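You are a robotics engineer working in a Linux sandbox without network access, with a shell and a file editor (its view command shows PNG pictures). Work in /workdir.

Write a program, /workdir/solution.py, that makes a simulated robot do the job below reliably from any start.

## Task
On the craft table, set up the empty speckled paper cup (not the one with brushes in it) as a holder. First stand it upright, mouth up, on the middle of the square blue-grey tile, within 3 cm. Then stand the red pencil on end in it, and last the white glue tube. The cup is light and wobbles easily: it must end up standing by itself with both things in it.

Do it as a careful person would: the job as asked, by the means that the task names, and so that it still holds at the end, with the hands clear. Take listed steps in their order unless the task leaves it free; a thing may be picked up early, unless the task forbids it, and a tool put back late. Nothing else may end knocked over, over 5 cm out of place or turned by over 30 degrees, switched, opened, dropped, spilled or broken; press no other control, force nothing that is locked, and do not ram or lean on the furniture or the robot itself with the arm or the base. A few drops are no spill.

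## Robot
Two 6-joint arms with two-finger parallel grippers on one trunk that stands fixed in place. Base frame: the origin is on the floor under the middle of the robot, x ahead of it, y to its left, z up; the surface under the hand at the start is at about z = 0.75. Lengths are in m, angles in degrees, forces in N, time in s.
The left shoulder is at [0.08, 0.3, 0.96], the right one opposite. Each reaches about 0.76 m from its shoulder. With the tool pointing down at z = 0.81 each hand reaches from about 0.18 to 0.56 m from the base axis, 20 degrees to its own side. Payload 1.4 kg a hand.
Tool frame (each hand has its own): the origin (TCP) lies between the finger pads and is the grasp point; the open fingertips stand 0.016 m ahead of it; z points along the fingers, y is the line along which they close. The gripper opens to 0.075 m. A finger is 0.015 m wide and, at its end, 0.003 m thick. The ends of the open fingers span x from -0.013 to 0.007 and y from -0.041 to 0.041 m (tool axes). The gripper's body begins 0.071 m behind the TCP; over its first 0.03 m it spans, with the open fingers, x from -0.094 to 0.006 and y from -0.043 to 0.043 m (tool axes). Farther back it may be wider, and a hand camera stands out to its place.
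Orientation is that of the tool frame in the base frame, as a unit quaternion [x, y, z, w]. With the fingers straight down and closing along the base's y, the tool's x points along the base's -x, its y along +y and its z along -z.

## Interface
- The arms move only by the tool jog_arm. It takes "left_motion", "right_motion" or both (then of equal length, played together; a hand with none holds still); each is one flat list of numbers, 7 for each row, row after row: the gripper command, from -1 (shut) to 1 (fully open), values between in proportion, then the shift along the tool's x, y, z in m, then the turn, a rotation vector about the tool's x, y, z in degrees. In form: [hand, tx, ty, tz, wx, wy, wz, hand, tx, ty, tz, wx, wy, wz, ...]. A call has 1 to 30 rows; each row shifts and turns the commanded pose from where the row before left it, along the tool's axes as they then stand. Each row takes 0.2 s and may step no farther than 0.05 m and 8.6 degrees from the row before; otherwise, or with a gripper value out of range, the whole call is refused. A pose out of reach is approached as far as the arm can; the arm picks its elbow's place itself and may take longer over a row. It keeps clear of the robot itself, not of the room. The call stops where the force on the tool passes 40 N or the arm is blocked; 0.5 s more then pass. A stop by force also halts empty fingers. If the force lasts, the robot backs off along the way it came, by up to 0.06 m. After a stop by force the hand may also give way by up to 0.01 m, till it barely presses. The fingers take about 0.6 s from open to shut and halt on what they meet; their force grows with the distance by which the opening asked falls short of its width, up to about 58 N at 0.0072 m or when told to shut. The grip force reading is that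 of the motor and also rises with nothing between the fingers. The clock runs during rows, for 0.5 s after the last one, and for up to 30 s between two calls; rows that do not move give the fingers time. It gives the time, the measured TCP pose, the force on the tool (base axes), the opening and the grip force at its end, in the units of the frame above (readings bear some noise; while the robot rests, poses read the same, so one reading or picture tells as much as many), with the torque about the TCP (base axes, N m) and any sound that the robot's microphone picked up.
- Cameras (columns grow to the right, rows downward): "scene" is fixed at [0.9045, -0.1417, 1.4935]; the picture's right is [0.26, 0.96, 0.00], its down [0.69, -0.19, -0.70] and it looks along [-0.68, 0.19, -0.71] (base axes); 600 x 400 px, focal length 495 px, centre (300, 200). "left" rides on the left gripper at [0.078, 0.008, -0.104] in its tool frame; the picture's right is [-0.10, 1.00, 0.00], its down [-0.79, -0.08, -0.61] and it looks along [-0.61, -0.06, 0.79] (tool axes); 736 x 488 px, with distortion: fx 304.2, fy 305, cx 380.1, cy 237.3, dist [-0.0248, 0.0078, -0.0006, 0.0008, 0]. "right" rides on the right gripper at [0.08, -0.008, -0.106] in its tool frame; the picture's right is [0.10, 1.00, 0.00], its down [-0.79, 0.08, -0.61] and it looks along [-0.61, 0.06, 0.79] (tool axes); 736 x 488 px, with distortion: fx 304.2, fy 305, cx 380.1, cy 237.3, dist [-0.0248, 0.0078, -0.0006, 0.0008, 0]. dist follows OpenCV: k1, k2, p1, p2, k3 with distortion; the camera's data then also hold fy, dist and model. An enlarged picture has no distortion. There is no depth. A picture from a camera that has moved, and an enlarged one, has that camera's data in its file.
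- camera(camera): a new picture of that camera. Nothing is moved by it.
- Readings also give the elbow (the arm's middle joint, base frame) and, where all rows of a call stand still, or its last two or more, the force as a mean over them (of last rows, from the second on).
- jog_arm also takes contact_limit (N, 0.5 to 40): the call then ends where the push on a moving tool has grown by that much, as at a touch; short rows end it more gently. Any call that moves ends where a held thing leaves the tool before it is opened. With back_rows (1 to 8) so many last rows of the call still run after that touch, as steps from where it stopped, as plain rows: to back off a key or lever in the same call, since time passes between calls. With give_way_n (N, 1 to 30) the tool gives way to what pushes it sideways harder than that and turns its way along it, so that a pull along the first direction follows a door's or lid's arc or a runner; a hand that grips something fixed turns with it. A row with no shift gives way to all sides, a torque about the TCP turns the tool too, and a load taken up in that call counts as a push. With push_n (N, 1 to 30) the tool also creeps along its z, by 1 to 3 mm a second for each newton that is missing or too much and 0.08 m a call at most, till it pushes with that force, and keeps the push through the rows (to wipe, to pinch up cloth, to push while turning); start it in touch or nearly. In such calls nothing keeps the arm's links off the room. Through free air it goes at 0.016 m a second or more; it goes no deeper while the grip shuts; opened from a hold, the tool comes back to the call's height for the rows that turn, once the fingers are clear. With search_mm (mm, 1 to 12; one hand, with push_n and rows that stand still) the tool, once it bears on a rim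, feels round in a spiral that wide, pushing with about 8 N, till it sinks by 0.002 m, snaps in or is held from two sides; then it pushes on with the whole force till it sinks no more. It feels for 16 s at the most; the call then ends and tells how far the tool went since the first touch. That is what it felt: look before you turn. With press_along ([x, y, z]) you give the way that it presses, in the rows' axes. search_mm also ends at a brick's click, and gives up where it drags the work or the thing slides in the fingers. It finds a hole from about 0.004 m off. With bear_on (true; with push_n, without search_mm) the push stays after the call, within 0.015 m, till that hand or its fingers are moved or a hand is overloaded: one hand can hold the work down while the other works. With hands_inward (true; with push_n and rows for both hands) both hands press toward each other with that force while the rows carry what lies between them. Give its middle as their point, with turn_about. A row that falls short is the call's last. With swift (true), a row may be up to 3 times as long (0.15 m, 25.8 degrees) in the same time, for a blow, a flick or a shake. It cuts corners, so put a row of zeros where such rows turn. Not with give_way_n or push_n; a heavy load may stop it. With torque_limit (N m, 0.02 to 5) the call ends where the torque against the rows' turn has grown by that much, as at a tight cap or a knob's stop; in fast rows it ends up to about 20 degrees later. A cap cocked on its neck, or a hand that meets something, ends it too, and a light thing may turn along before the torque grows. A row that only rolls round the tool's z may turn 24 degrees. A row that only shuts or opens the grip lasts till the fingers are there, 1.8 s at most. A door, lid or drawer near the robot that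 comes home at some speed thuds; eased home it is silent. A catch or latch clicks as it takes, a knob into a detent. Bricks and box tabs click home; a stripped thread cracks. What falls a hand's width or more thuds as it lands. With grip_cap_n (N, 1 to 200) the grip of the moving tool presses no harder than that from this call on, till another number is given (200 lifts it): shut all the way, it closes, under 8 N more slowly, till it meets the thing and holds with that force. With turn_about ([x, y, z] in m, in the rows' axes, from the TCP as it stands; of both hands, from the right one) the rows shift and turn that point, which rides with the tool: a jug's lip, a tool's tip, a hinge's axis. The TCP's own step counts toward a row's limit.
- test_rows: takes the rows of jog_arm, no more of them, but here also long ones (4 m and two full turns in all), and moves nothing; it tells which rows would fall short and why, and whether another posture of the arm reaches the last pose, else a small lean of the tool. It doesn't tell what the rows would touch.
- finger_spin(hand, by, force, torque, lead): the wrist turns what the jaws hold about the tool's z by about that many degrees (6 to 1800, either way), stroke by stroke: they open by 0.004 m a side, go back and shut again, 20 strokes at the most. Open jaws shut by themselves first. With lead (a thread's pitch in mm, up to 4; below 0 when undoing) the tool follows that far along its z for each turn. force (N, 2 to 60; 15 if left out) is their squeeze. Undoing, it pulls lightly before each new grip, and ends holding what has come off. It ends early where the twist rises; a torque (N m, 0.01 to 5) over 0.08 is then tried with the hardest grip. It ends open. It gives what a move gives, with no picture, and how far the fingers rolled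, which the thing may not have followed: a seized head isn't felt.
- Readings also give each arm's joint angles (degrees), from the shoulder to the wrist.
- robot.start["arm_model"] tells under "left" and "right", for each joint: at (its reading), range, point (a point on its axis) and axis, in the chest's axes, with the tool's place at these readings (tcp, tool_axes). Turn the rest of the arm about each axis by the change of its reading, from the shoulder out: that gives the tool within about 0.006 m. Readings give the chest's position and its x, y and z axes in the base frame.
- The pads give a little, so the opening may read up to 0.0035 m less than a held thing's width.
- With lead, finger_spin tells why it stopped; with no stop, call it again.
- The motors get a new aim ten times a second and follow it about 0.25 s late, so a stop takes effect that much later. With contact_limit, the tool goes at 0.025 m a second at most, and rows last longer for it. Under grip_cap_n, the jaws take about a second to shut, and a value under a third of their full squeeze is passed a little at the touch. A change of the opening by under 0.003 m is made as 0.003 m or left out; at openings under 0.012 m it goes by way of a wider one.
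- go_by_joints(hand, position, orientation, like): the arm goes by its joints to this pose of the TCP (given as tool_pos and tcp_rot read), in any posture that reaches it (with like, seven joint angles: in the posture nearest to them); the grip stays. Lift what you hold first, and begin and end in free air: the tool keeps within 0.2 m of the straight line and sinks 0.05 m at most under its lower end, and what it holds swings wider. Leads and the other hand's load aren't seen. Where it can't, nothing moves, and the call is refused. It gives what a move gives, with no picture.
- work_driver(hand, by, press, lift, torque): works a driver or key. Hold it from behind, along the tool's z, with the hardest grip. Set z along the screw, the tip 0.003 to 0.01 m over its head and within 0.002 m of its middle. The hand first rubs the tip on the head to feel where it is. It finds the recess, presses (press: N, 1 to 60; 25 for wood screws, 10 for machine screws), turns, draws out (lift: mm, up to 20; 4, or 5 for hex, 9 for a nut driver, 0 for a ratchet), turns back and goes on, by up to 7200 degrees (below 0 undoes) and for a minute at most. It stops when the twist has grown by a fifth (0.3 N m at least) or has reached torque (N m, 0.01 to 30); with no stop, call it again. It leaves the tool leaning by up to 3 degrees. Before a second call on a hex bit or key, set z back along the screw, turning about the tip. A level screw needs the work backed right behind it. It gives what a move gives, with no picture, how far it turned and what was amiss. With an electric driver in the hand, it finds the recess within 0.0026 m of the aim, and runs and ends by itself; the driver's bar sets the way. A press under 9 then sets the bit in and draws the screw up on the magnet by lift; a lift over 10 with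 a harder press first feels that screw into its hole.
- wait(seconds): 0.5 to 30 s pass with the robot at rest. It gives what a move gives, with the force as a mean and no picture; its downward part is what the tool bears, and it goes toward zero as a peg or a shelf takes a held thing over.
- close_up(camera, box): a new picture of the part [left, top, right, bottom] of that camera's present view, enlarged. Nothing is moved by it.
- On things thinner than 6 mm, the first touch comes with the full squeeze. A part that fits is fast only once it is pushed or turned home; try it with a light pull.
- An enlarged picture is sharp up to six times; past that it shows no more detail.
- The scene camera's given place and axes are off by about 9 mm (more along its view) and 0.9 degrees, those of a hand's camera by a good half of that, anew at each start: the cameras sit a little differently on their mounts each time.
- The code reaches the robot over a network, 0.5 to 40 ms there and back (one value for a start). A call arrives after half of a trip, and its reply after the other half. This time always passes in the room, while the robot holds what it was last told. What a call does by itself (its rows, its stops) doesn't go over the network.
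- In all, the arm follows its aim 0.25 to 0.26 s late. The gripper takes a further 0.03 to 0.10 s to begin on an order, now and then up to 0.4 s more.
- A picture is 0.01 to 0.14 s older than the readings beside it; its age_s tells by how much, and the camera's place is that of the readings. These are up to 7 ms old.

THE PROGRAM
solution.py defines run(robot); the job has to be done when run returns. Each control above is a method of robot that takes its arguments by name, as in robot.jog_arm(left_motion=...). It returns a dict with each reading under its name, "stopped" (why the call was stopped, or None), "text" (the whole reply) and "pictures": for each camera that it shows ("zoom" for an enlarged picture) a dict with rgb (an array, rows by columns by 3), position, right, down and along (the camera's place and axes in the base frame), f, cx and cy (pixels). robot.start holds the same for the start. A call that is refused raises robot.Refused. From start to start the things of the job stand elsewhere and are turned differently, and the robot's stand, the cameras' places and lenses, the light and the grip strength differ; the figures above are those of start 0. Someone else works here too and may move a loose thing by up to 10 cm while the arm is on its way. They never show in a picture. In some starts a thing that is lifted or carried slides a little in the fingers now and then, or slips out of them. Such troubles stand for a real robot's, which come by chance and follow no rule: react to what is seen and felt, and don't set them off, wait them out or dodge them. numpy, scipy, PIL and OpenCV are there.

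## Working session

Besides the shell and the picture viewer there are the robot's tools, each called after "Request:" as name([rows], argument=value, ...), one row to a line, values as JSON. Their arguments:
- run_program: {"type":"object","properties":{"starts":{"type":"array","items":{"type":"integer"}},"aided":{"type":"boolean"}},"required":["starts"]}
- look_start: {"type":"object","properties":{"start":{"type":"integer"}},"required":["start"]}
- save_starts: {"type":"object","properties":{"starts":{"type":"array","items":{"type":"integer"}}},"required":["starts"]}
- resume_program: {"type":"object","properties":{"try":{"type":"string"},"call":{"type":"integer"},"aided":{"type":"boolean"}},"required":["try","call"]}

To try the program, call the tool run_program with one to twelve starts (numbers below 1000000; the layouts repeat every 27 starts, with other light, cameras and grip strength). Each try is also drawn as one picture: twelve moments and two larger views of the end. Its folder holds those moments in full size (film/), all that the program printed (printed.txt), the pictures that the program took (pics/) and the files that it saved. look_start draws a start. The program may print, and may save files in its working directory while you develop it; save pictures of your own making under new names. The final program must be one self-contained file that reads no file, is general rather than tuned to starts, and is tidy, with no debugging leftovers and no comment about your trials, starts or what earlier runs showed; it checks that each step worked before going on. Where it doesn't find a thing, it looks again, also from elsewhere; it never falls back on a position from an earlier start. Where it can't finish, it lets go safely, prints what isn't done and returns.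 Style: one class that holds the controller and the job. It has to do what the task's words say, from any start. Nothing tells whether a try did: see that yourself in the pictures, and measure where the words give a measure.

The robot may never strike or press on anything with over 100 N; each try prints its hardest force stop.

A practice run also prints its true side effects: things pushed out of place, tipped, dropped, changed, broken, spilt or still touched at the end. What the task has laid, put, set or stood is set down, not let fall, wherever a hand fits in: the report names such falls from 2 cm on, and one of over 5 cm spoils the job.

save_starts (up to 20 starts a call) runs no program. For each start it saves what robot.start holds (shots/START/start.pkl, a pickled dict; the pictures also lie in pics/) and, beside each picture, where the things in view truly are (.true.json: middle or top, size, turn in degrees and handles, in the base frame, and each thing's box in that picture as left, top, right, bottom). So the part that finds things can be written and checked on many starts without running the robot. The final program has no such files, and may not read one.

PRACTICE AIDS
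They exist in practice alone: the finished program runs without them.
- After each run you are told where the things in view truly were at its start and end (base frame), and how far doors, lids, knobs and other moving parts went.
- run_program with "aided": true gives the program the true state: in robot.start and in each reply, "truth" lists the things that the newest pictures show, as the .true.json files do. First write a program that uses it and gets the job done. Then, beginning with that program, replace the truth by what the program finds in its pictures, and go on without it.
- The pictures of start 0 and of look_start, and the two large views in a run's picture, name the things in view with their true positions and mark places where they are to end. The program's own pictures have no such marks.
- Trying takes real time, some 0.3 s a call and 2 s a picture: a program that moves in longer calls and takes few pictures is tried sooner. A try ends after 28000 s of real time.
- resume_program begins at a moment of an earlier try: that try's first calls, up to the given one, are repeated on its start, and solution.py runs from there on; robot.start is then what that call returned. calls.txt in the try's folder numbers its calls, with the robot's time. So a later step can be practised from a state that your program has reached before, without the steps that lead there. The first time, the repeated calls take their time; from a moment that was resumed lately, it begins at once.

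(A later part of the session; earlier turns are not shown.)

```bash
cd /workdir; cat dev/p4.py dev/x4.py dev/tail.py
```

```text
    # ------------------------------------------------------------ planning

    def room_maps(self, thing, pose, views):
        known = carry(pose, skin(thing, around=16)), carry(self.tile, tile_outline()[0])
        return [(view, bare_cloth(view, *known)) for view in views]

    def clutter_cost(self, thing, points, maps):
        """How badly each set of points fits among the things on the table; the lowest points count most."""
        low = np.interp(points[..., 2] - TABLE, [0.008, 0.016], [1, 0])
        cost = crowding(maps, points, 0.012 - 0.006 * low)
        over_tile = np.abs((points - place(self.tile)) @ self.tile[:3, :2]).max(-1) < TILE_SIDE / 2 + 0.005
        cost = np.maximum(cost, low * over_tile) * (0.4 + 5 * low)
        return cost.sum(-1) + self.near_cup(points, 0.025, thing is not CUP)

    def near_cup(self, points, margin, itself=True, size=0.0):
        """A cost for each set of points, or balls of that size, nearer than the margin to the cup or what is in it."""
        things = list(self.inside.values()) + [(CUP, self.cup)] * (itself and self.cup is not None)
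        gaps = [gap(thing, pose, points).min(-1) - size for thing, pose in things]
        return sum((60 * np.maximum(1 - each / margin, 0) ** 2 for each in gaps), np.zeros(points.shape[:-2]))

    def reach_cost(self, hand, poses, rise):
        """Nothing for poses that the arm reaches with ease and with its wrist clear of the cup, also that much higher."""
        joints, margin = self.solve(hand, np.stack([poses, shift(Z * rise) @ poses]))
        crowded = self.near_cup(self.wrist(hand, joints), 0.03, size=WRIST_RADIUS).max(0)
        return np.interp(margin.min(0), [-1, 0, 8], [1000, 3, 0]) + 3 * crowded

    def grasps(self, hand, thing, poses, holds):
        """The tool's poses for the holds on a thing; on a thin one the fingertips just touch what it lies on."""
        grasps = poses @ holds
        if thing is CUP:
            return grasps
        ground = middle(thing, poses)[..., 2] - thing.rest[0]
        return shift(Z * (ground - carry(grasps, self.body(hand, thing.opening))[..., 2].min(-1))[..., None]) @ grasps

    def grasp_cost(self, hand, thing, grasps, maps):
        points = carry(grasps, self.body(hand, thing.opening))
        return self.clutter_cost(thing, points, maps) + 1e4 * np.maximum(TABLE - 0.004 - points[..., 2].min(-1), 0)

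    def plan_pick(self, hand, thing, pose, maps, detour_cost):
        """The grasp to take a thing with and, if it cannot well be stood up from where it lies, where to lay it first."""
        standing, awkward = standing_holds(thing)
        poses = pose[None]
        if thing is CUP and pose[2, 2] > 0.7:
            swing = np.arange(-40, 41, 10.0)
            poses = shift(place(pose)) @ about(Z, self.azimuth(hand, place(pose)) + swing)
            own_side = standing[:, 1, 3] * (1 if hand == "left" else -1) > 0
            awkward, detour_cost = awkward + np.abs(swing)[:, None] / 10 + 6 * ~own_side, np.inf
        grasps = self.grasps(hand, thing, poses[:, None], standing)
        cost = awkward + self.grasp_cost(hand, thing, grasps, maps) + self.reach_cost(hand, grasps, 0.05)
        turned, best = np.unravel_index(cost.argmin(), cost.shape)
        direct = SimpleNamespace(cost=cost.min(), hand=hand, pose=poses[turned], hold=standing[best], spot=None)
        if direct.cost < detour_cost + 1:
            return direct

        moving, first = moving_holds(thing)
        grasps = self.grasps(hand, thing, pose, moving)
        first = first + self.grasp_cost(hand, thing, grasps, maps) + self.reach_cost(hand, grasps, 0.05)
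        usable, handy = first.argsort()[:8], awkward < 1.1
        steps, here = np.arange(-0.16, 0.161, 0.02), middle(thing, pose)
        dx, dy, swing = grid(steps, steps, np.arange(-180, 180, 10))
        spots = lying(thing, here[0] + dx, here[1] + dy, heading_of(pose[:3, 2]) + swing)[:, None]
        along, across = grid(np.linspace(-0.008, thing.length + 0.008, 12), [-1, 0, 1])
        print_ = np.c_[0 * along, across * (radius(thing, along) + 0.008), along]
        cost = 10 * np.hypot(dx, dy) + np.abs(swing) / 90 + self.clutter_cost(thing, carry(spots[:, 0], print_), maps)
        kept = cost.argsort()[:1500]
        spots, cost = spots[kept], cost[kept]
        grasps = self.grasps(hand, thing, spots, standing[handy])
        second = cost[:, None] + awkward[handy] + self.grasp_cost(hand, thing, grasps, maps)
        kept = np.unravel_index(second.argsort(None)[:2500], second.shape)
        spots, cost = spots[kept[0]], second[kept] + self.reach_cost(hand, grasps[kept], 0.05)
        kept = cost.argsort()[:100]
        spots, cost = spots[kept], cost[kept]
        grasps = self.grasps(hand, thing, spots, moving[usable])
        cost = cost[:, None] + first[usable] + self.grasp_cost(hand, thing, grasps, maps) + self.reach_cost(hand, grasps, 0.05)
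        spot, best = np.unravel_index(cost.argmin(), cost.shape)
        detour = SimpleNamespace(cost=cost.min() + detour_cost, hand=hand, pose=pose, hold=moving[usable[best]], spot=spots[spot, 0])
        return min(direct, detour, key=lambda plan: plan.cost)

    def plan_entry(self):
        """The tool's pose that stands the held thing in the cup, leaning away from the hand, and the pose above it."""
        hand, thing = self.held.hand, self.held.thing
        in_tool = np.linalg.inv(self.held.grip)
        foot, top = sorted(carry(in_tool, np.array([0 * Z, thing.length * Z])), key=lambda end: -end[0] - end[2])
        load, body = carry(in_tool, skin(thing)), self.body(hand, self.reading[hand + "_width"] + 0.008)
        azimuth, floor = self.azimuth(hand, place(self.cup)), place(self.cup) + Z * CUP_FLOOR

        def poses(values):
            x, y, drop, heading, tilt, roll = values.T
            return pointing(floor + np.c_[x, y, np.abs(drop)], azimuth + heading, tilt, roll) @ shift(-foot)

        def cost(values):
            tool = poses(values)
            axis, own = tool[:, :3, :3] @ unit(top - foot), carry(tool, load) - place(self.cup)
            outward = np.hypot(own[..., 0], own[..., 1]) - radius(CUP, own[..., 2]) + 0.001
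            wall = np.where(own[..., 2] < CUP.length + 0.015, outward, -1).max(-1)
            lean = np.degrees(np.arccos(axis[:, 2]))
            total = 60 * np.maximum(wall / 0.008 + 1, 0) ** 2 + ((lean - thing.lean) / 6) ** 2
            total += (values[:, 2] / 0.008) ** 2 + (values[:, 3] / 25) ** 2 + (values[:, 5] / 12) ** 2
            total += (np.hypot(*(values[:, :2] - thing.foot * unit(axis[:, :2])).T) / 0.01) ** 2
            for lifted in (tool, shift(Z * 0.03) @ tool, shift(Z * 0.06) @ tool):
                total += self.near_cup(carry(lifted, body), 0.011)
                for neighbour, pose in self.inside.values():
                    total += 6 * np.maximum(1 - gap(neighbour, pose, carry(lifted, load)).min(-1) / 0.008, 0) ** 2
            near = total < np.percentile(total, 25) + 1e-9
            total[near] += self.reach_cost(hand, tool[near], 0.12)
            return total + 2000 * ~near

        seeds = np.transpose(grid([-0.012, 0, 0.012], [-0.012, 0, 0.012], [0.002, 0.015, 0.03], [-25, 0, 25], range(10, 85, 8), [0]))
        best, total = minimise(cost, seeds, [0.005, 0.005, 0.005, 10, 5, 6])
        self.entry_debug = best, total
        if total > 200 or abs(best[2]) > 0.026:
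            raise RuntimeError(f"the {thing.name} sits so in the fingers that it cannot go into the cup")
        entry = poses(best[None])[0]
        return entry, shift(Z * (CUP.length + 0.012 - CUP_FLOOR - abs(best[2]))) @ entry

    # ------------------------------------------------------------ handling

    def take(self, thing, plan):
        """Look at the thing once more from just above, grip it and lift it a little."""
        hand = plan.hand
        self.opening[hand] = thing.opening
        self.travel(hand, shift(Z * 0.045) @ self.grasps(hand, thing, plan.pose, plan.hold))
        pose = self.find_again(thing, plan.pose, self.look(hand))
        grasp = self.grasps(hand, thing, pose, plan.hold)
        self.move(hand, shift(Z * 0.028) @ grasp, speed=0.06, within=0.002)
        self.find_again(thing, pose, self.look(hand))
        if thing is CUP:
            self.move(hand, grasp, speed=0.05, within=0.002)
        else:
            self.move(hand, shift(Z * 0.012) @ grasp, speed=0.05, within=0.002)
            self.move(hand, grasp, speed=0.03)
            self.press_down(hand)
        self.grip(hand, 0, grip_cap_n=thing.squeeze)
        self.held = SimpleNamespace(hand=hand, thing=thing, grip=np.linalg.inv(pose) @ self.tool(hand), source=pose)
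        self.check_grip()
        self.handled.add(thing.name)
        if thing is CUP:
            self.cup, self.inside = None, {}
        self.move(hand, shift(Z * LIFT) @ self.tool(hand), speed=0.05, within=0.004)
        self.check_grip()

    def press_down(self, hand):
        """Seat the fingertips on the table; friction in the joints may hold them above it."""
        self.jog(hand, [self.chain(hand, self.joints(hand))[0]] * 5, push_n=2, press_along=(-self.tool(hand)[2, :3]).tolist())

    def check_grip(self):
        least, most = self.held.thing.widths
        if not least < self.reading[self.held.hand + "_width"] < most:
            raise RuntimeError(f"the {self.held.thing.name} is not between the fingers")

    def bring(self, pose):
        """Carry the held thing to just above a pose: low if the way is clear, else over everything."""
        hand, thing, grip = self.held.hand, self.held.thing, self.held.grip
        goal = shift(Z * LIFT) @ pose @ grip
        way = self.line(hand, self.joints(hand), self.solve(hand, goal)[0], 0.05)
        way = way @ np.linalg.inv(self.chain(hand, self.joints(hand))[0]) @ self.tool(hand)
        points = carry(way, np.vstack([self.body(hand), carry(np.linalg.inv(grip), skin(thing))]))
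        blocked = crowding(self.room_maps(thing, self.held.source, self.views), points, 0.003) * (points[..., 2] > TABLE + 0.04)
        self.bring_debug = blocked.sum(-1).max(), points[..., 2].min(), np.max(self.near_cup(points, 0.02))
        crowded = self.near_cup(points, 0.02) + self.reach_cost(hand, way, 0)
        if blocked.sum(-1).max() < 4.5 and points[..., 2].min() > TABLE + 0.01 and crowded.max() < 8:
            self.move(hand, goal, speed=0.08, within=0.003)
        else:
            self.travel(hand, goal, speed=0.12)
        self.check_grip()

    def set_down(self, pose):
        """Lower the held thing to a pose, let go and lift the hand off it."""
        hand, thing = self.held.hand, self.held.thing
        goal = shift(-Z * 0.001) @ pose @ self.held.grip
        goal[2, 3] += max(TABLE - 0.003 - carry(goal, self.body(hand))[:, 2].min(), 0)
        self.move(hand, goal, speed=0.03, within=0.002)
        self.held = None
        self.grip(hand, thing.opening)
        self.move(hand, shift(Z * 0.05) @ self.tool(hand), speed=0.08)

    def pick(self, thing, pose, views):
        """Take a thing so that it can be stood up, laying it down in a handier place first where that is needed."""
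        for detours in range(3):
            maps = self.room_maps(thing, pose, views)
            plans = []
            for hand in self.hands_for(thing, middle(thing, pose)):
                plans.append(self.plan_pick(hand, thing, pose, maps, 3 + 15 * detours ** 2))
                if plans[-1].cost < 40:
                    break
            plan = self.plan_debug = min(plans, key=lambda plan: plan.cost)
            if plan.cost > 500:
                break
            self.park(other(plan.hand))
            self.take(thing, plan)
            if plan.spot is None:
                return
            self.bring(plan.spot)
            self.set_down(plan.spot)
            pose, views = self.find(thing, middle(thing, plan.spot))
        raise RuntimeError(f"the {thing.name} lies where neither hand can take it")

    def hands_for(self, thing, point):
        """Both hands, the one on the point's side first; the cup is rather taken with the left."""
        return HANDS if point[1] > (-0.1 if thing is CUP else self.tile[1, 3]) else HANDS[::-1]

    def let_go(self):
        """After trouble: lay a held thing back where it was taken from, and clear the hands away."""
        if self.held:
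            hand, held = self.held.hand, self.held
            try:
                self.check_grip()
                self.travel(hand, shift(Z * LIFT) @ held.source @ held.grip, speed=0.12)
                self.set_down(held.source)
            except RuntimeError:
                self.held = None
                self.grip(hand, held.thing.opening)
        for hand in sorted(HANDS, key=lambda hand: -self.tool(hand)[2, 3]):
            self.park(hand)

    # ------------------------------------------------------------ the job

    def stand_cup(self, pose, views):
        inside = self.inside
        self.pick(CUP, pose, views)
        hand, watcher = self.held.hand, other(self.held.hand)

        def upright():
            swing, grip = np.arange(-30, 31, 10.0), self.held.grip
            poses = shift(place(self.tile)) @ about(Z, self.azimuth(hand, place(self.tile)) - heading_of(grip[:3, 2]) + swing)
            return poses[(self.reach_cost(hand, poses @ grip, 0.06) + np.abs(swing) / 10).argmin()]

        self.follow_tile()
        self.bring(upright())
        if self.follow_tile():
            self.bring(upright())
        self.measure_grip([self.look(hand), self.look_at(watcher, place(self.tile) + Z * 0.08, 0.2, 40)])
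        self.move(hand, shift(Z * 0.012) @ upright() @ self.held.grip, speed=0.05, within=0.003)
        self.check_grip()
        self.set_down(upright())
        self.cup = shift(place(self.tile))
        self.inside = {name: (thing, self.cup @ np.linalg.inv(pose) @ was) for name, (thing, was) in inside.items()}

    def stand_in_cup(self, thing):
        self.pick(thing, *self.find(thing))
        hand, watcher = self.held.hand, other(self.held.hand)
        self.look_at(watcher, place(self.cup) + Z * 0.17, 0.19, 48)
        entry, above = self.plan_entry()
        for _ in range(3):
            self.travel(hand, shift(Z * self.lack_of_height(hand, above)) @ above, speed=0.12)
            self.check_grip()
            views = [self.look(hand), self.look(watcher)]
            slid = self.measure_grip(views)
            entry, above = self.plan_entry()
            if slid < 0.012:
                break
        self.find_again(CUP, self.cup, views[1])
        self.move(hand, shift(Z * 0.02) @ above, speed=0.06, within=0.003)
        self.move(hand, shift(Z * 0.04) @ entry, speed=0.06, within=0.002)
        self.jog(hand, self.line(hand, self.joints(hand), self.solve(hand, entry)[0], 0.03))
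        if self.miss(hand, entry) > 0.012:
            raise RuntimeError(f"the {thing.name} met something on its way into the cup")
        self.move(hand, entry, speed=0.03, within=0.003)
        self.check_grip()
        self.inside[thing.name] = thing, self.tool(hand) @ np.linalg.inv(self.held.grip)
        self.held = None
        self.grip(hand, self.reading[hand + "_width"] + 0.008)
        self.move(hand, self.tool(hand) @ shift(-Z * 0.06), speed=0.05)

    def take_stock(self):
        """See how far the job is done. Gives the cup's pose and the views of it."""
        for hand in sorted(HANDS, key=lambda hand: -self.tool(hand)[2, 3]):
            self.park(hand)
        self.follow_tile()
        self.done = []
        pose, views = self.find(CUP, None if self.cup is None else middle(CUP, self.cup))
        self.cup = pose
        if pose[2, 2] < 0.7:
            self.inside = {}
            return pose, views
        if PENCIL.name in self.handled or self.on_tile(pose, 0.03):
            self.inside = self.contents(views)
        if self.on_tile(self.cup, 0.022 if self.inside else 0.014):
            self.done = [CUP.name, *self.inside]
        return pose, views

    def on_tile(self, pose, within):
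        return np.linalg.norm((place(pose) - place(self.tile))[:2]) < within

    def work(self):
        """Do the first step that is not done yet, over and over, till a look shows them all done."""
        for rounds_left in range(ROUNDS, -1, -1):
            try:
                if not self.calibrated:
                    self.calibrate()
                pose, views = self.take_stock()
                missing = [thing for thing in (CUP, PENCIL, TUBE) if thing.name not in self.done]
                if not missing or not rounds_left:
                    break
                if missing[0] is CUP:
                    self.stand_cup(pose, views)
                else:
                    self.stand_in_cup(missing[0])
            except (RuntimeError, self.robot.Refused) as trouble:
                print(f"Trouble: {trouble}.")
                self.clear_away()
        self.clear_away()
        missing = [thing.name for thing in (CUP, PENCIL, TUBE) if thing.name not in self.done]
        print("Not done: standing the " + ", the ".join(missing) + "." if missing else "Done: the cup stands on the tile with the pencil and the glue tube in it.")

    def clear_away(self):
        try:
            self.let_go()
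        except (RuntimeError, self.robot.Refused) as trouble:
            print(f"Could not clear the hands away: {trouble}.")

import pickle,builtins,time,traceback
OUT=open('out.txt','w')
def print(*a): builtins.print(*a,file=OUT,flush=True)
np.set_printoptions(precision=1,suppress=True,linewidth=190)
def run(robot):
    J=CupHolder(robot); LOG=[]; T={}; S=SimpleNamespace(tag='cal',off=np.zeros(3),n=0); TR=open('trace.txt','w'); NAMES=('paper cup','pencil','glue tube')
    def tr(n,T=T): return f"{n[:3]} {(np.array(T[n]['centre'])*1e3).round().astype(int)} y{T[n]['yaw']:.0f} t{T[n]['tilt']}" if n in T else ''
    def camera(camera):
        r=robot.camera(camera=camera); t={t['name']:t for t in r.get('truth',[])}; T.update(t); S.n+=1
        LOG.append((S.tag,camera,{k:v for k,v in J.reading.items() if k not in('truth','pictures')},r['pictures'][camera],t,dict(held=J.held and (J.held.hand,J.held.thing.name,J.held.grip),cup=J.cup,inside={k:v[1] for k,v in J.inside.items()})))
        return r
    def jog_arm(**k):
        r=robot.jog_arm(**k); h='left' if 'left_motion' in k else 'right'; t={t['name']:t for t in r.get('truth',[])}; T.update(t); S.n+=1
        builtins.print(S.n,len(LOG),S.tag.split()[0],r['t'],h[0],len(k[h+'_motion'])//7,(place(J.tool(h,np.radians(r[h+'_joint angles'])[JOINTS]))*1e3).round().astype(int),r[h+'_width'],r[h+'_ft_force'],*[tr(n,t) for n in NAMES],r['stopped'] or '',r.get('sound') or '',file=TR,flush=True)
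        return r
    def wait(seconds):
        r=robot.wait(seconds=seconds); S.n+=1
        builtins.print(S.n,len(LOG),'wait',r['t'],*[np.subtract(r[h+'_joint angles'],J.reading[h+'_joint angles'])[JOINTS] for h in HANDS],r['left_ft_force'],file=TR,flush=True)
        return r
    J.robot=SimpleNamespace(wait=wait,jog_arm=jog_arm,camera=camera,Refused=robot.Refused)
    def err(thing,p): return ((middle(thing,p)-S.off-T[thing.name]['centre'])*1e3).round().astype(int) if thing.name in T else ''
    def wrap(name,before=None,after=None):
        f=getattr(J,name)
        def g(*a,**k):
            if before: before(*a,**k)
            r=f(*a,**k)
            if after: after(r,*a,**k)
            return r
        setattr(J,name,g)
    def tag(x): S.tag=x
    def cal(r):
        if 'work tile' in T: S.off=(place(J.tile)-T['work tile']['top'])*[1,1,0]
        print('cal',round(J.fit_debug,2),S.off*1e3)
    wrap('calibrate',None,cal)
    wrap('find',lambda t,n=None:tag('find '+t.name),lambda r,t,n=None:print(len(LOG),'found',t.name[:3],f'{J.sight_debug[1]:.2f}',(middle(t,r[0])*1e3).round().astype(int),err(t,r[0])))
    def take(t,p): tag('pre '+t.name); print(' plan',p.hand[0],round(p.cost,1),(place(p.hold)*1e3).round(),(p.hold[:3,2]*100).round(),*(((middle(t,p.spot)*1e3).round(),heading_of(p.spot[:3,2]).round()) if p.spot is not None else ()))
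    wrap('take',take,lambda r,t,p:(tag('held '+t.name),print(' took',J.reading[p.hand+'_width'],err(t,J.tool(p.hand)@np.linalg.inv(J.held.grip)))))
    wrap('find_again',None,lambda r,t,p,v:print(' again',t.name[:3],f'{J.again_debug[0]:.2f}',((middle(t,r)-middle(t,p))*1e3).round()))
    wrap('measure_grip',None,lambda r,v:print(' ',len(LOG),'grip',f'{-J.grip_debug[1]:.2f}',(J.grip_debug[0]*[1e3,1e3,1e3,57,57,57,1e3]).round(),err(J.held.thing,J.tool(J.held.hand)@np.linalg.inv(J.held.grip))))
    wrap('bring',None,lambda r,*a:print(' bring',np.array(J.bring_debug)*[1,1e3,1]))
    wrap('stand_in_cup',None,lambda r,t:print(' entry',(J.entry_debug[0]*[1e3,1e3,1e3,1,1,1]).round(),round(J.entry_debug[1],1),tr(t.name)))
    wrap('contents',lambda v:tag('stock'),lambda r,v:print(' ',len(LOG),'in',*[f"{n[:3]} {s:.2f} {err(t,J.cup@p) if n in r else ''}" for n,(t,p,s) in J.inside_debug.items()],'cup',((place(J.cup)-place(J.tile))*1e3).round()))
    wrap('follow_tile',None,lambda r:r and print(' TILE MOVED',place(J.tile)*1e3))
    try: J.work()
    except Exception as e: print(traceback.format_exc())
    print(*[tr(n) for n in NAMES])
    pickle.dump((LOG,J.errors,J.tile,S.off,J.arms),open('log.pkl','wb'))


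def run(robot):
    CupHolder(robot).work()
```

```bash
cd /workdir; cat runs/016_start80/out.txt | cut -c1-260; echo; cat runs/016_start58/out.txt | cut -c1-360 | tail -22; ls runs/016_start80
```

```text
cal 0.5 [ 2.3 -0.2  0. ]
13 found pap 0.70 [554  71 806] [0 3 0]
 plan l 0.2 [  0.  38. 108.] [ 77.  -7. -64.]
 again pap 0.55 [-2.  4.  0.]
 again pap 0.59 [ 1. -0.  0.]
 took 0.0049 [-2  5  1]
 bring [  3.2 780.5   0. ]
  19 grip 0.66 [-2.  1.  2.  0. -1. -1. -1.] [-1  2  0]
22 found pap 0.70 [319  44 812] [-1  0  0]
  23 in pen 0.09  glu 0.21  cup [ 1. -1. -0.]
25 found pen 0.93 [493 239 754] [-6  1  0]
 plan l 3.6 [-11.   0. 125.] [100.   0.   7.]
 again pen 0.95 [ 0. -0.  0.]
 again pen 0.94 [-0.  0.  0.]
 took 0.0061 [-6  1  0]
  30 grip 0.92 [-0.  1.  0. -0. -1.  0.  0.] [ 0  2 -1]
 again pap 0.63 [2. 2. 0.]
Trouble: the left arm cannot reach the pose it needs.
33 found pap 0.69 [318  45 812] [-1  1  0]
  34 in pen 0.86 [-2  2  2] glu 0.29  cup [ 1. -1. -0.]
38 found glu 0.57 [ 392 -100  756] [-1 -3  0]
 plan r 13.9 [-11.   0.  48.] [100.   0.   0.] [ 332. -140.  756.] 43.0
 again glu 0.69 [-4.  2.  0.]
 again glu 0.68 [1. 0. 0.]
 took 0.0201 [-4  1  2]
 bring [  1.4 776.8   0. ]
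42 found glu 0.55 [ 336 -140  756] [-2 -2  0]
 plan r 4.7 [-10.   0.  92.] [ 93.   0. -37.]
 again glu 0.66 [-3.  1.  0.]
 again glu 0.68 [-0.  1.  0.]
 took 0.0163 [-6 -1  2]
  47 grip 0.49 [-0. -1.  0. -0.  1.  1.  0.] [-1  0  5]
 again pap 0.47 [1. 0. 0.]
 entry [-17.  -6.  12. -23.  48.  -2.] 4.0 glu [320  46 811] y-67 t30
50 found pap 0.70 [318  44 812] [-1  0  0]
  51 in pen 0.75 [-1  0  4] glu 0.68 [2 2 7] cup [ 1. -1. -0.]
Done: the cup stands on the tile with the pencil and the glue tube in it.
pap [317  44 812] y-103 t0 pen [337  26 845] y137 t74 glu [320  46 811] y-67 t30

 again glu 0.63 [-3.  0.  0.]
 took 0.0195 [0 0 0]
 bring [  0.6 776.6   0. ]
39 found glu 0.61 [ 334 -142  756] [-3 -3  0]
 plan r 7.0 [-10.   0.  92.] [ 93.   0. -37.]
 again glu 0.69 [-2.  2.  0.]
 again glu 0.70 [-0.  1.  0.]
Trouble: the right arm did not get where it was sent: stopped in row 4 (right hand): the held thing left the tool; the commanded pose is now the measured one.
44 found pap 0.65 [381  48 812] [-1  0  0]
  45 in pen 0.86 [ 3 -3  2] glu 0.27  cup [ 9. -3. -0.]
47 found glu 0.60 [ 339 -141  756] [-1 -2  0]
 plan r 7.3 [-10.   0.  92.] [ 93.   0. -37.]
 again glu 0.72 [-4.  1.  0.]
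 again glu 0.71 [-1. -0.  0.]
 took 0.0162 [-5  1  1]
  52 grip 0.49 [ 0. -2.  0. -1.  1.  0. -0.] [-3  1  5]
 again pap 0.39 [ 1. -1.  0.]
 entry [-14. -11.   4.  -4.  46.   0.] 0.6 glu [381  49 811] y-56 t30
55 found pap 0.64 [382  48 812] [0 0 0]
  56 in pen 0.73 [ 4 -4  3] glu 0.69 [2 2 6] cup [ 9. -3. -0.]
Done: the cup stands on the tile with the pencil and the glue tube in it.
pap [379  47 812] y-98 t0 pen [400  30 845] y-46 t79 glu [381  49 811] y-56 t30
calls.txt
film
film.png
log.pkl
out.txt
pics
printed.txt
solution.py
trace.txt
```

```bash
cd /workdir; grep -n -B8 -A6 "left the tool" runs/016_start58/trace.txt | cut -c1-230; echo; grep -n -B7 -A3 "left the tool" runs/013_start2/trace.txt | cut -c1-230; echo; grep -n "held" runs/016_start80/trace.txt | sed -n 12,30p | cut -c1-200
```

```text
132-172 40 wait 358.9 [0. 0. 0. 0. 0. 0.] [0.1 0.  0.  0.  0.  0. ] [-0.4, -0.9, -0.4]
133-174 41 pre 360.5 r 3 [ 360 -123  782] 0.0337 [1.6, -0.4, -0.5] pap [379  47 812] y-98 t0 pen [400  30 845] y-41 t78 glu [ 334 -140  756] y-56 t86  
134-175 41 pre 361.2 r 1 [ 360 -122  779] 0.0337 [2.0, 1.2, 1.2] pap [379  47 812] y-98 t0 pen [400  30 845] y-41 t78 glu [ 334 -140  756] y-56 t86  
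135-176 41 pre 361.9 r 1 [ 358 -124  776] 0.0337 [-4.2, -2.6, -0.2] pap [379  47 812] y-98 t0 pen [400  30 845] y-41 t78 glu [ 334 -140  756] y-56 t86  
136-177 41 pre 363.1 r 3 [ 359 -123  769] 0.0337 [0.0, -0.1, 1.7] pap [379  47 812] y-98 t0 pen [400  30 845] y-41 t78 glu [ 334 -140  756] y-56 t86  
137-178 41 pre 364.6 r 5 [ 359 -123  769] 0.0337 [0.4, 1.1, 5.5] pap [379  47 812] y-98 t0 pen [400  30 845] y-41 t78 glu [ 334 -140  756] y-56 t86  
138-179 41 pre 366.6 r 3 [ 361 -125  769] 0.0162 [-1.2, -1.4, 3.5] pap [379  47 812] y-98 t0 pen [400  30 845] y-41 t78 glu [ 336 -143  756] y-57 t86  
139-180 41 pre 368.1 r 5 [ 356 -127  778] 0.0162 [0.9, 0.4, -3.0] pap [379  47 812] y-98 t0 pen [400  30 845] y-41 t78 glu [ 331 -146  765] y-58 t87  
140:181 41 pre 370.1 r 4 [ 360 -124  798] 0.0 [-1.0, -0.2, -0.8] pap [379  47 812] y-98 t0 pen [400  30 845] y-41 t78 glu [ 337 -140  756] y-58 t86 stopped in row 4 (right hand): the held thing left the tool; the commanded pose is
141-182 41 pre 371.4 r 3 [ 360 -124  798] 0.034 [-0.5, 0.2, -0.6] pap [379  47 812] y-98 t0 pen [400  30 845] y-41 t78 glu [ 337 -140  756] y-58 t86  
142-183 41 pre 376.3 r 21 [ 381 -301  941] 0.034 [6.4, -0.5, 1.9] pap [379  47 812] y-98 t0 pen [400  30 845] y-41 t78 glu [ 337 -140  756] y-58 t86  
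143-185 42 find 380.1 l 15 [ 325   93 1007] 0.0142 [2.2, -1.9, 0.4] pap [379  47 812] y-98 t0 pen [400  30 845] y-41 t78 glu [ 337 -140  756] y-58 t86  
144-186 42 wait 381.1 [0.  0.  0.  0.  0.1 0. ] [0. 0. 0. 0. 0. 0.] [0.2, -0.1, -0.9]
145-188 43 find 389.3 l 28 [330  87 995] 0.0142 [-3.3, 2.3, -2.2] pap [379  47 812] y-98 t0 pen [400  30 845] y-41 t78 glu [ 337 -140  756] y-58 t86  
146-189 43 wait 390.4 [ 0.   0.   0.   0.   0.  -0.1] [0. 0. 0. 0. 0. 0.] [-1.3, 0.3, -0.9]

92-127 35 pre 317.4 r 26 [ 407 -147  811] 0.0338 [1.3, 0.4, 1.4] pap [355 -24 812] y-105 t0 pen [371 -46 845] y-45 t73 glu [ 385 -169  756] y-46 t86  
93-129 36 pre 319.0 r 3 [ 402 -148  794] 0.0338 [1.5, 0.2, 1.3] pap [355 -24 812] y-105 t0 pen [371 -46 845] y-45 t73 glu [ 385 -169  756] y-46 t86  
94-130 36 pre 320.2 r 3 [ 404 -149  778] 0.0338 [-1.5, -0.7, 1.3] pap [355 -24 812] y-105 t0 pen [371 -46 845] y-45 t73 glu [ 385 -169  756] y-46 t86  
95-131 36 pre 321.5 r 4 [ 402 -148  768] 0.0338 [1.7, 1.1, 2.2] pap [355 -24 812] y-105 t0 pen [371 -46 845] y-45 t73 glu [ 385 -169  756] y-46 t86  
96-132 36 pre 323.1 r 5 [ 403 -148  768] 0.0338 [0.9, 0.9, 4.6] pap [355 -24 812] y-105 t0 pen [371 -46 845] y-45 t73 glu [ 385 -169  756] y-46 t86  
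97-133 36 pre 325.6 r 3 [ 404 -149  768] 0.0166 [-2.6, -2.1, 4.3] pap [355 -24 812] y-105 t0 pen [371 -46 845] y-45 t73 glu [ 386 -171  756] y-47 t86  
98-134 36 pre 327.2 r 5 [ 397 -153  773] 0.0166 [0.2, -1.1, -2.7] pap [355 -24 812] y-105 t0 pen [371 -46 845] y-45 t73 glu [ 379 -174  761] y-47 t88  
99:135 36 pre 329.3 r 4 [ 404 -149  798] 0.0008 [0.5, 0.3, 0.4] pap [355 -24 812] y-105 t0 pen [371 -46 845] y-45 t73 glu [ 388 -165  756] y-48 t86 stopped in row 4 (right hand): the held thing left the tool; the commanded pose is
100-136 36 pre 330.6 r 3 [ 404 -149  798] 0.0338 [0.7, 0.4, -0.1] pap [355 -24 812] y-105 t0 pen [371 -46 845] y-45 t73 glu [ 388 -165  756] y-48 t86  
101-137 36 pre 335.9 r 23 [ 380 -305  940] 0.0338 [3.4, 0.5, -0.3] pap [355 -24 812] y-105 t0 pen [371 -46 845] y-45 t73 glu [ 388 -165  756] y-48 t86  
102-139 37 find 339.5 l 14 [ 307   32 1009] 0.0138 [-2.8, 4.2, -3.0] pap [355 -24 812] y-105 t0 pen [371 -46 845] y-45 t73 glu [ 388 -165  756] y-48 t86  

78:106 28 held 227.5 l 30 [ 493   99 1008] 0.0061 [-2.1, 1.9, -4.4] pap [317  44 812] y-103 t0 pen [455 104 952] y173 t34 glu [391 -97 756] y-86 t86  
79:107 28 held 231.6 l 18 [ 332   30 1051] 0.0061 [2.0, -1.0, 2.2] pap [317  44 812] y-103 t0 pen [ 333   25 1012] y138 t77 glu [391 -97 756] y-86 t86  
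82:112 30 held 236.1 l 4 [ 333   31 1028] 0.0061 [-0.1, 0.8, 1.8] pap [317  44 812] y-103 t0 pen [334  27 988] y138 t76 glu [391 -97 756] y-86 t86  
83:113 30 held 239.5 l 14 [335  31 929] 0.0061 [1.3, -0.5, 2.1] pap [317  44 812] y-103 t0 pen [335  26 889] y138 t75 glu [391 -97 756] y-86 t86  
84:114 30 held 242.2 l 11 [333  31 889] 0.0061 [0.2, 0.3, 3.0] pap [317  44 812] y-103 t0 pen [334  27 850] y138 t75 glu [391 -97 756] y-86 t86  
85:115 30 held 242.9 l 1 [333  31 889] 0.0061 [-0.4, -1.0, 2.0] pap [317  44 812] y-103 t0 pen [334  27 850] y138 t75 glu [391 -97 756] y-86 t86  
86:116 30 held 244.3 l 3 [333  32 888] 0.0141 [0.2, -1.1, 0.6] pap [317  44 812] y-103 t0 pen [336  25 845] y139 t73 glu [391 -97 756] y-86 t86  
87:117 30 held 248.5 r 18 [ 381 -301  944] 0.0139 [-3.4, 0.3, -1.9] pap [317  44 812] y-103 t0 pen [336  25 845] y139 t73 glu [391 -97 756] y-86 t86  
88:118 30 held 255.1 l 30 [410 251 913] 0.0141 [0.0, -0.6, -1.1] pap [317  44 812] y-103 t0 pen [336  25 845] y139 t73 glu [391 -97 756] y-86 t86  
89:119 30 held 257.0 l 7 [373 301 942] 0.0141 [-0.2, -1.2, -2.2] pap [317  44 812] y-103 t0 pen [336  25 845] y139 t73 glu [391 -97 756] y-86 t86  
118:158 40 held 357.6 r 13 [ 329 -149  798] 0.0201 [6.3, 3.9, -2.0] pap [317  44 812] y-103 t0 pen [336  25 845] y139 t73 glu [ 340 -139  785] y-45 t86  
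119:159 40 held 358.3 r 1 [ 324 -150  795] 0.0201 [4.2, 2.8, -1.9] pap [317  44 812] y-103 t0 pen [336  25 845] y139 t73 glu [ 336 -140  782] y-45 t86  
120:160 40 held 360.7 r 8 [ 323 -148  769] 0.0201 [2.7, 1.4, 0.6] pap [317  44 812] y-103 t0 pen [336  25 845] y139 t73 glu [ 336 -138  756] y-44 t85  
121:161 40 held 361.4 r 1 [ 324 -149  768] 0.0201 [-3.3, -1.2, 2.6] pap [317  44 812] y-103 t0 pen [336  25 845] y139 t73 glu [ 336 -138  756] y-44 t86  
122:162 40 held 362.1 r 1 [ 324 -149  768] 0.0201 [-1.7, -1.3, 4.1] pap [317  44 812] y-103 t0 pen [336  25 845] y139 t73 glu [ 336 -138  756] y-44 t86  
123:163 40 held 363.2 r 3 [ 321 -146  768] 0.0338 [-1.6, 0.6, 4.4] pap [317  44 812] y-103 t0 pen [336  25 845] y139 t73 glu [ 336 -138  756] y-45 t86  
124:164 40 held 364.9 r 6 [ 319 -150  807] 0.034 [-1.2, 0.5, -1.6] pap [317  44 812] y-103 t0 pen [336  25 845] y139 t73 glu [ 336 -138  756] y-45 t86  
125:165 40 held 366.0 r 2 [ 323 -148  819] 0.034 [4.4, 3.7, -2.9] pap [317  44 812] y-103 t0 pen [336  25 845] y139 t73 glu [ 336 -138  756] y-45 t86  
141:185 44 held 403.3 l 15 [ 219  142 1056] 0.0141 [1.3, 1.5, 3.2] pap [317  44 812] y-103 t0 pen [336  25 845] y139 t73 glu [ 336 -139  783] y-46 t86  
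```

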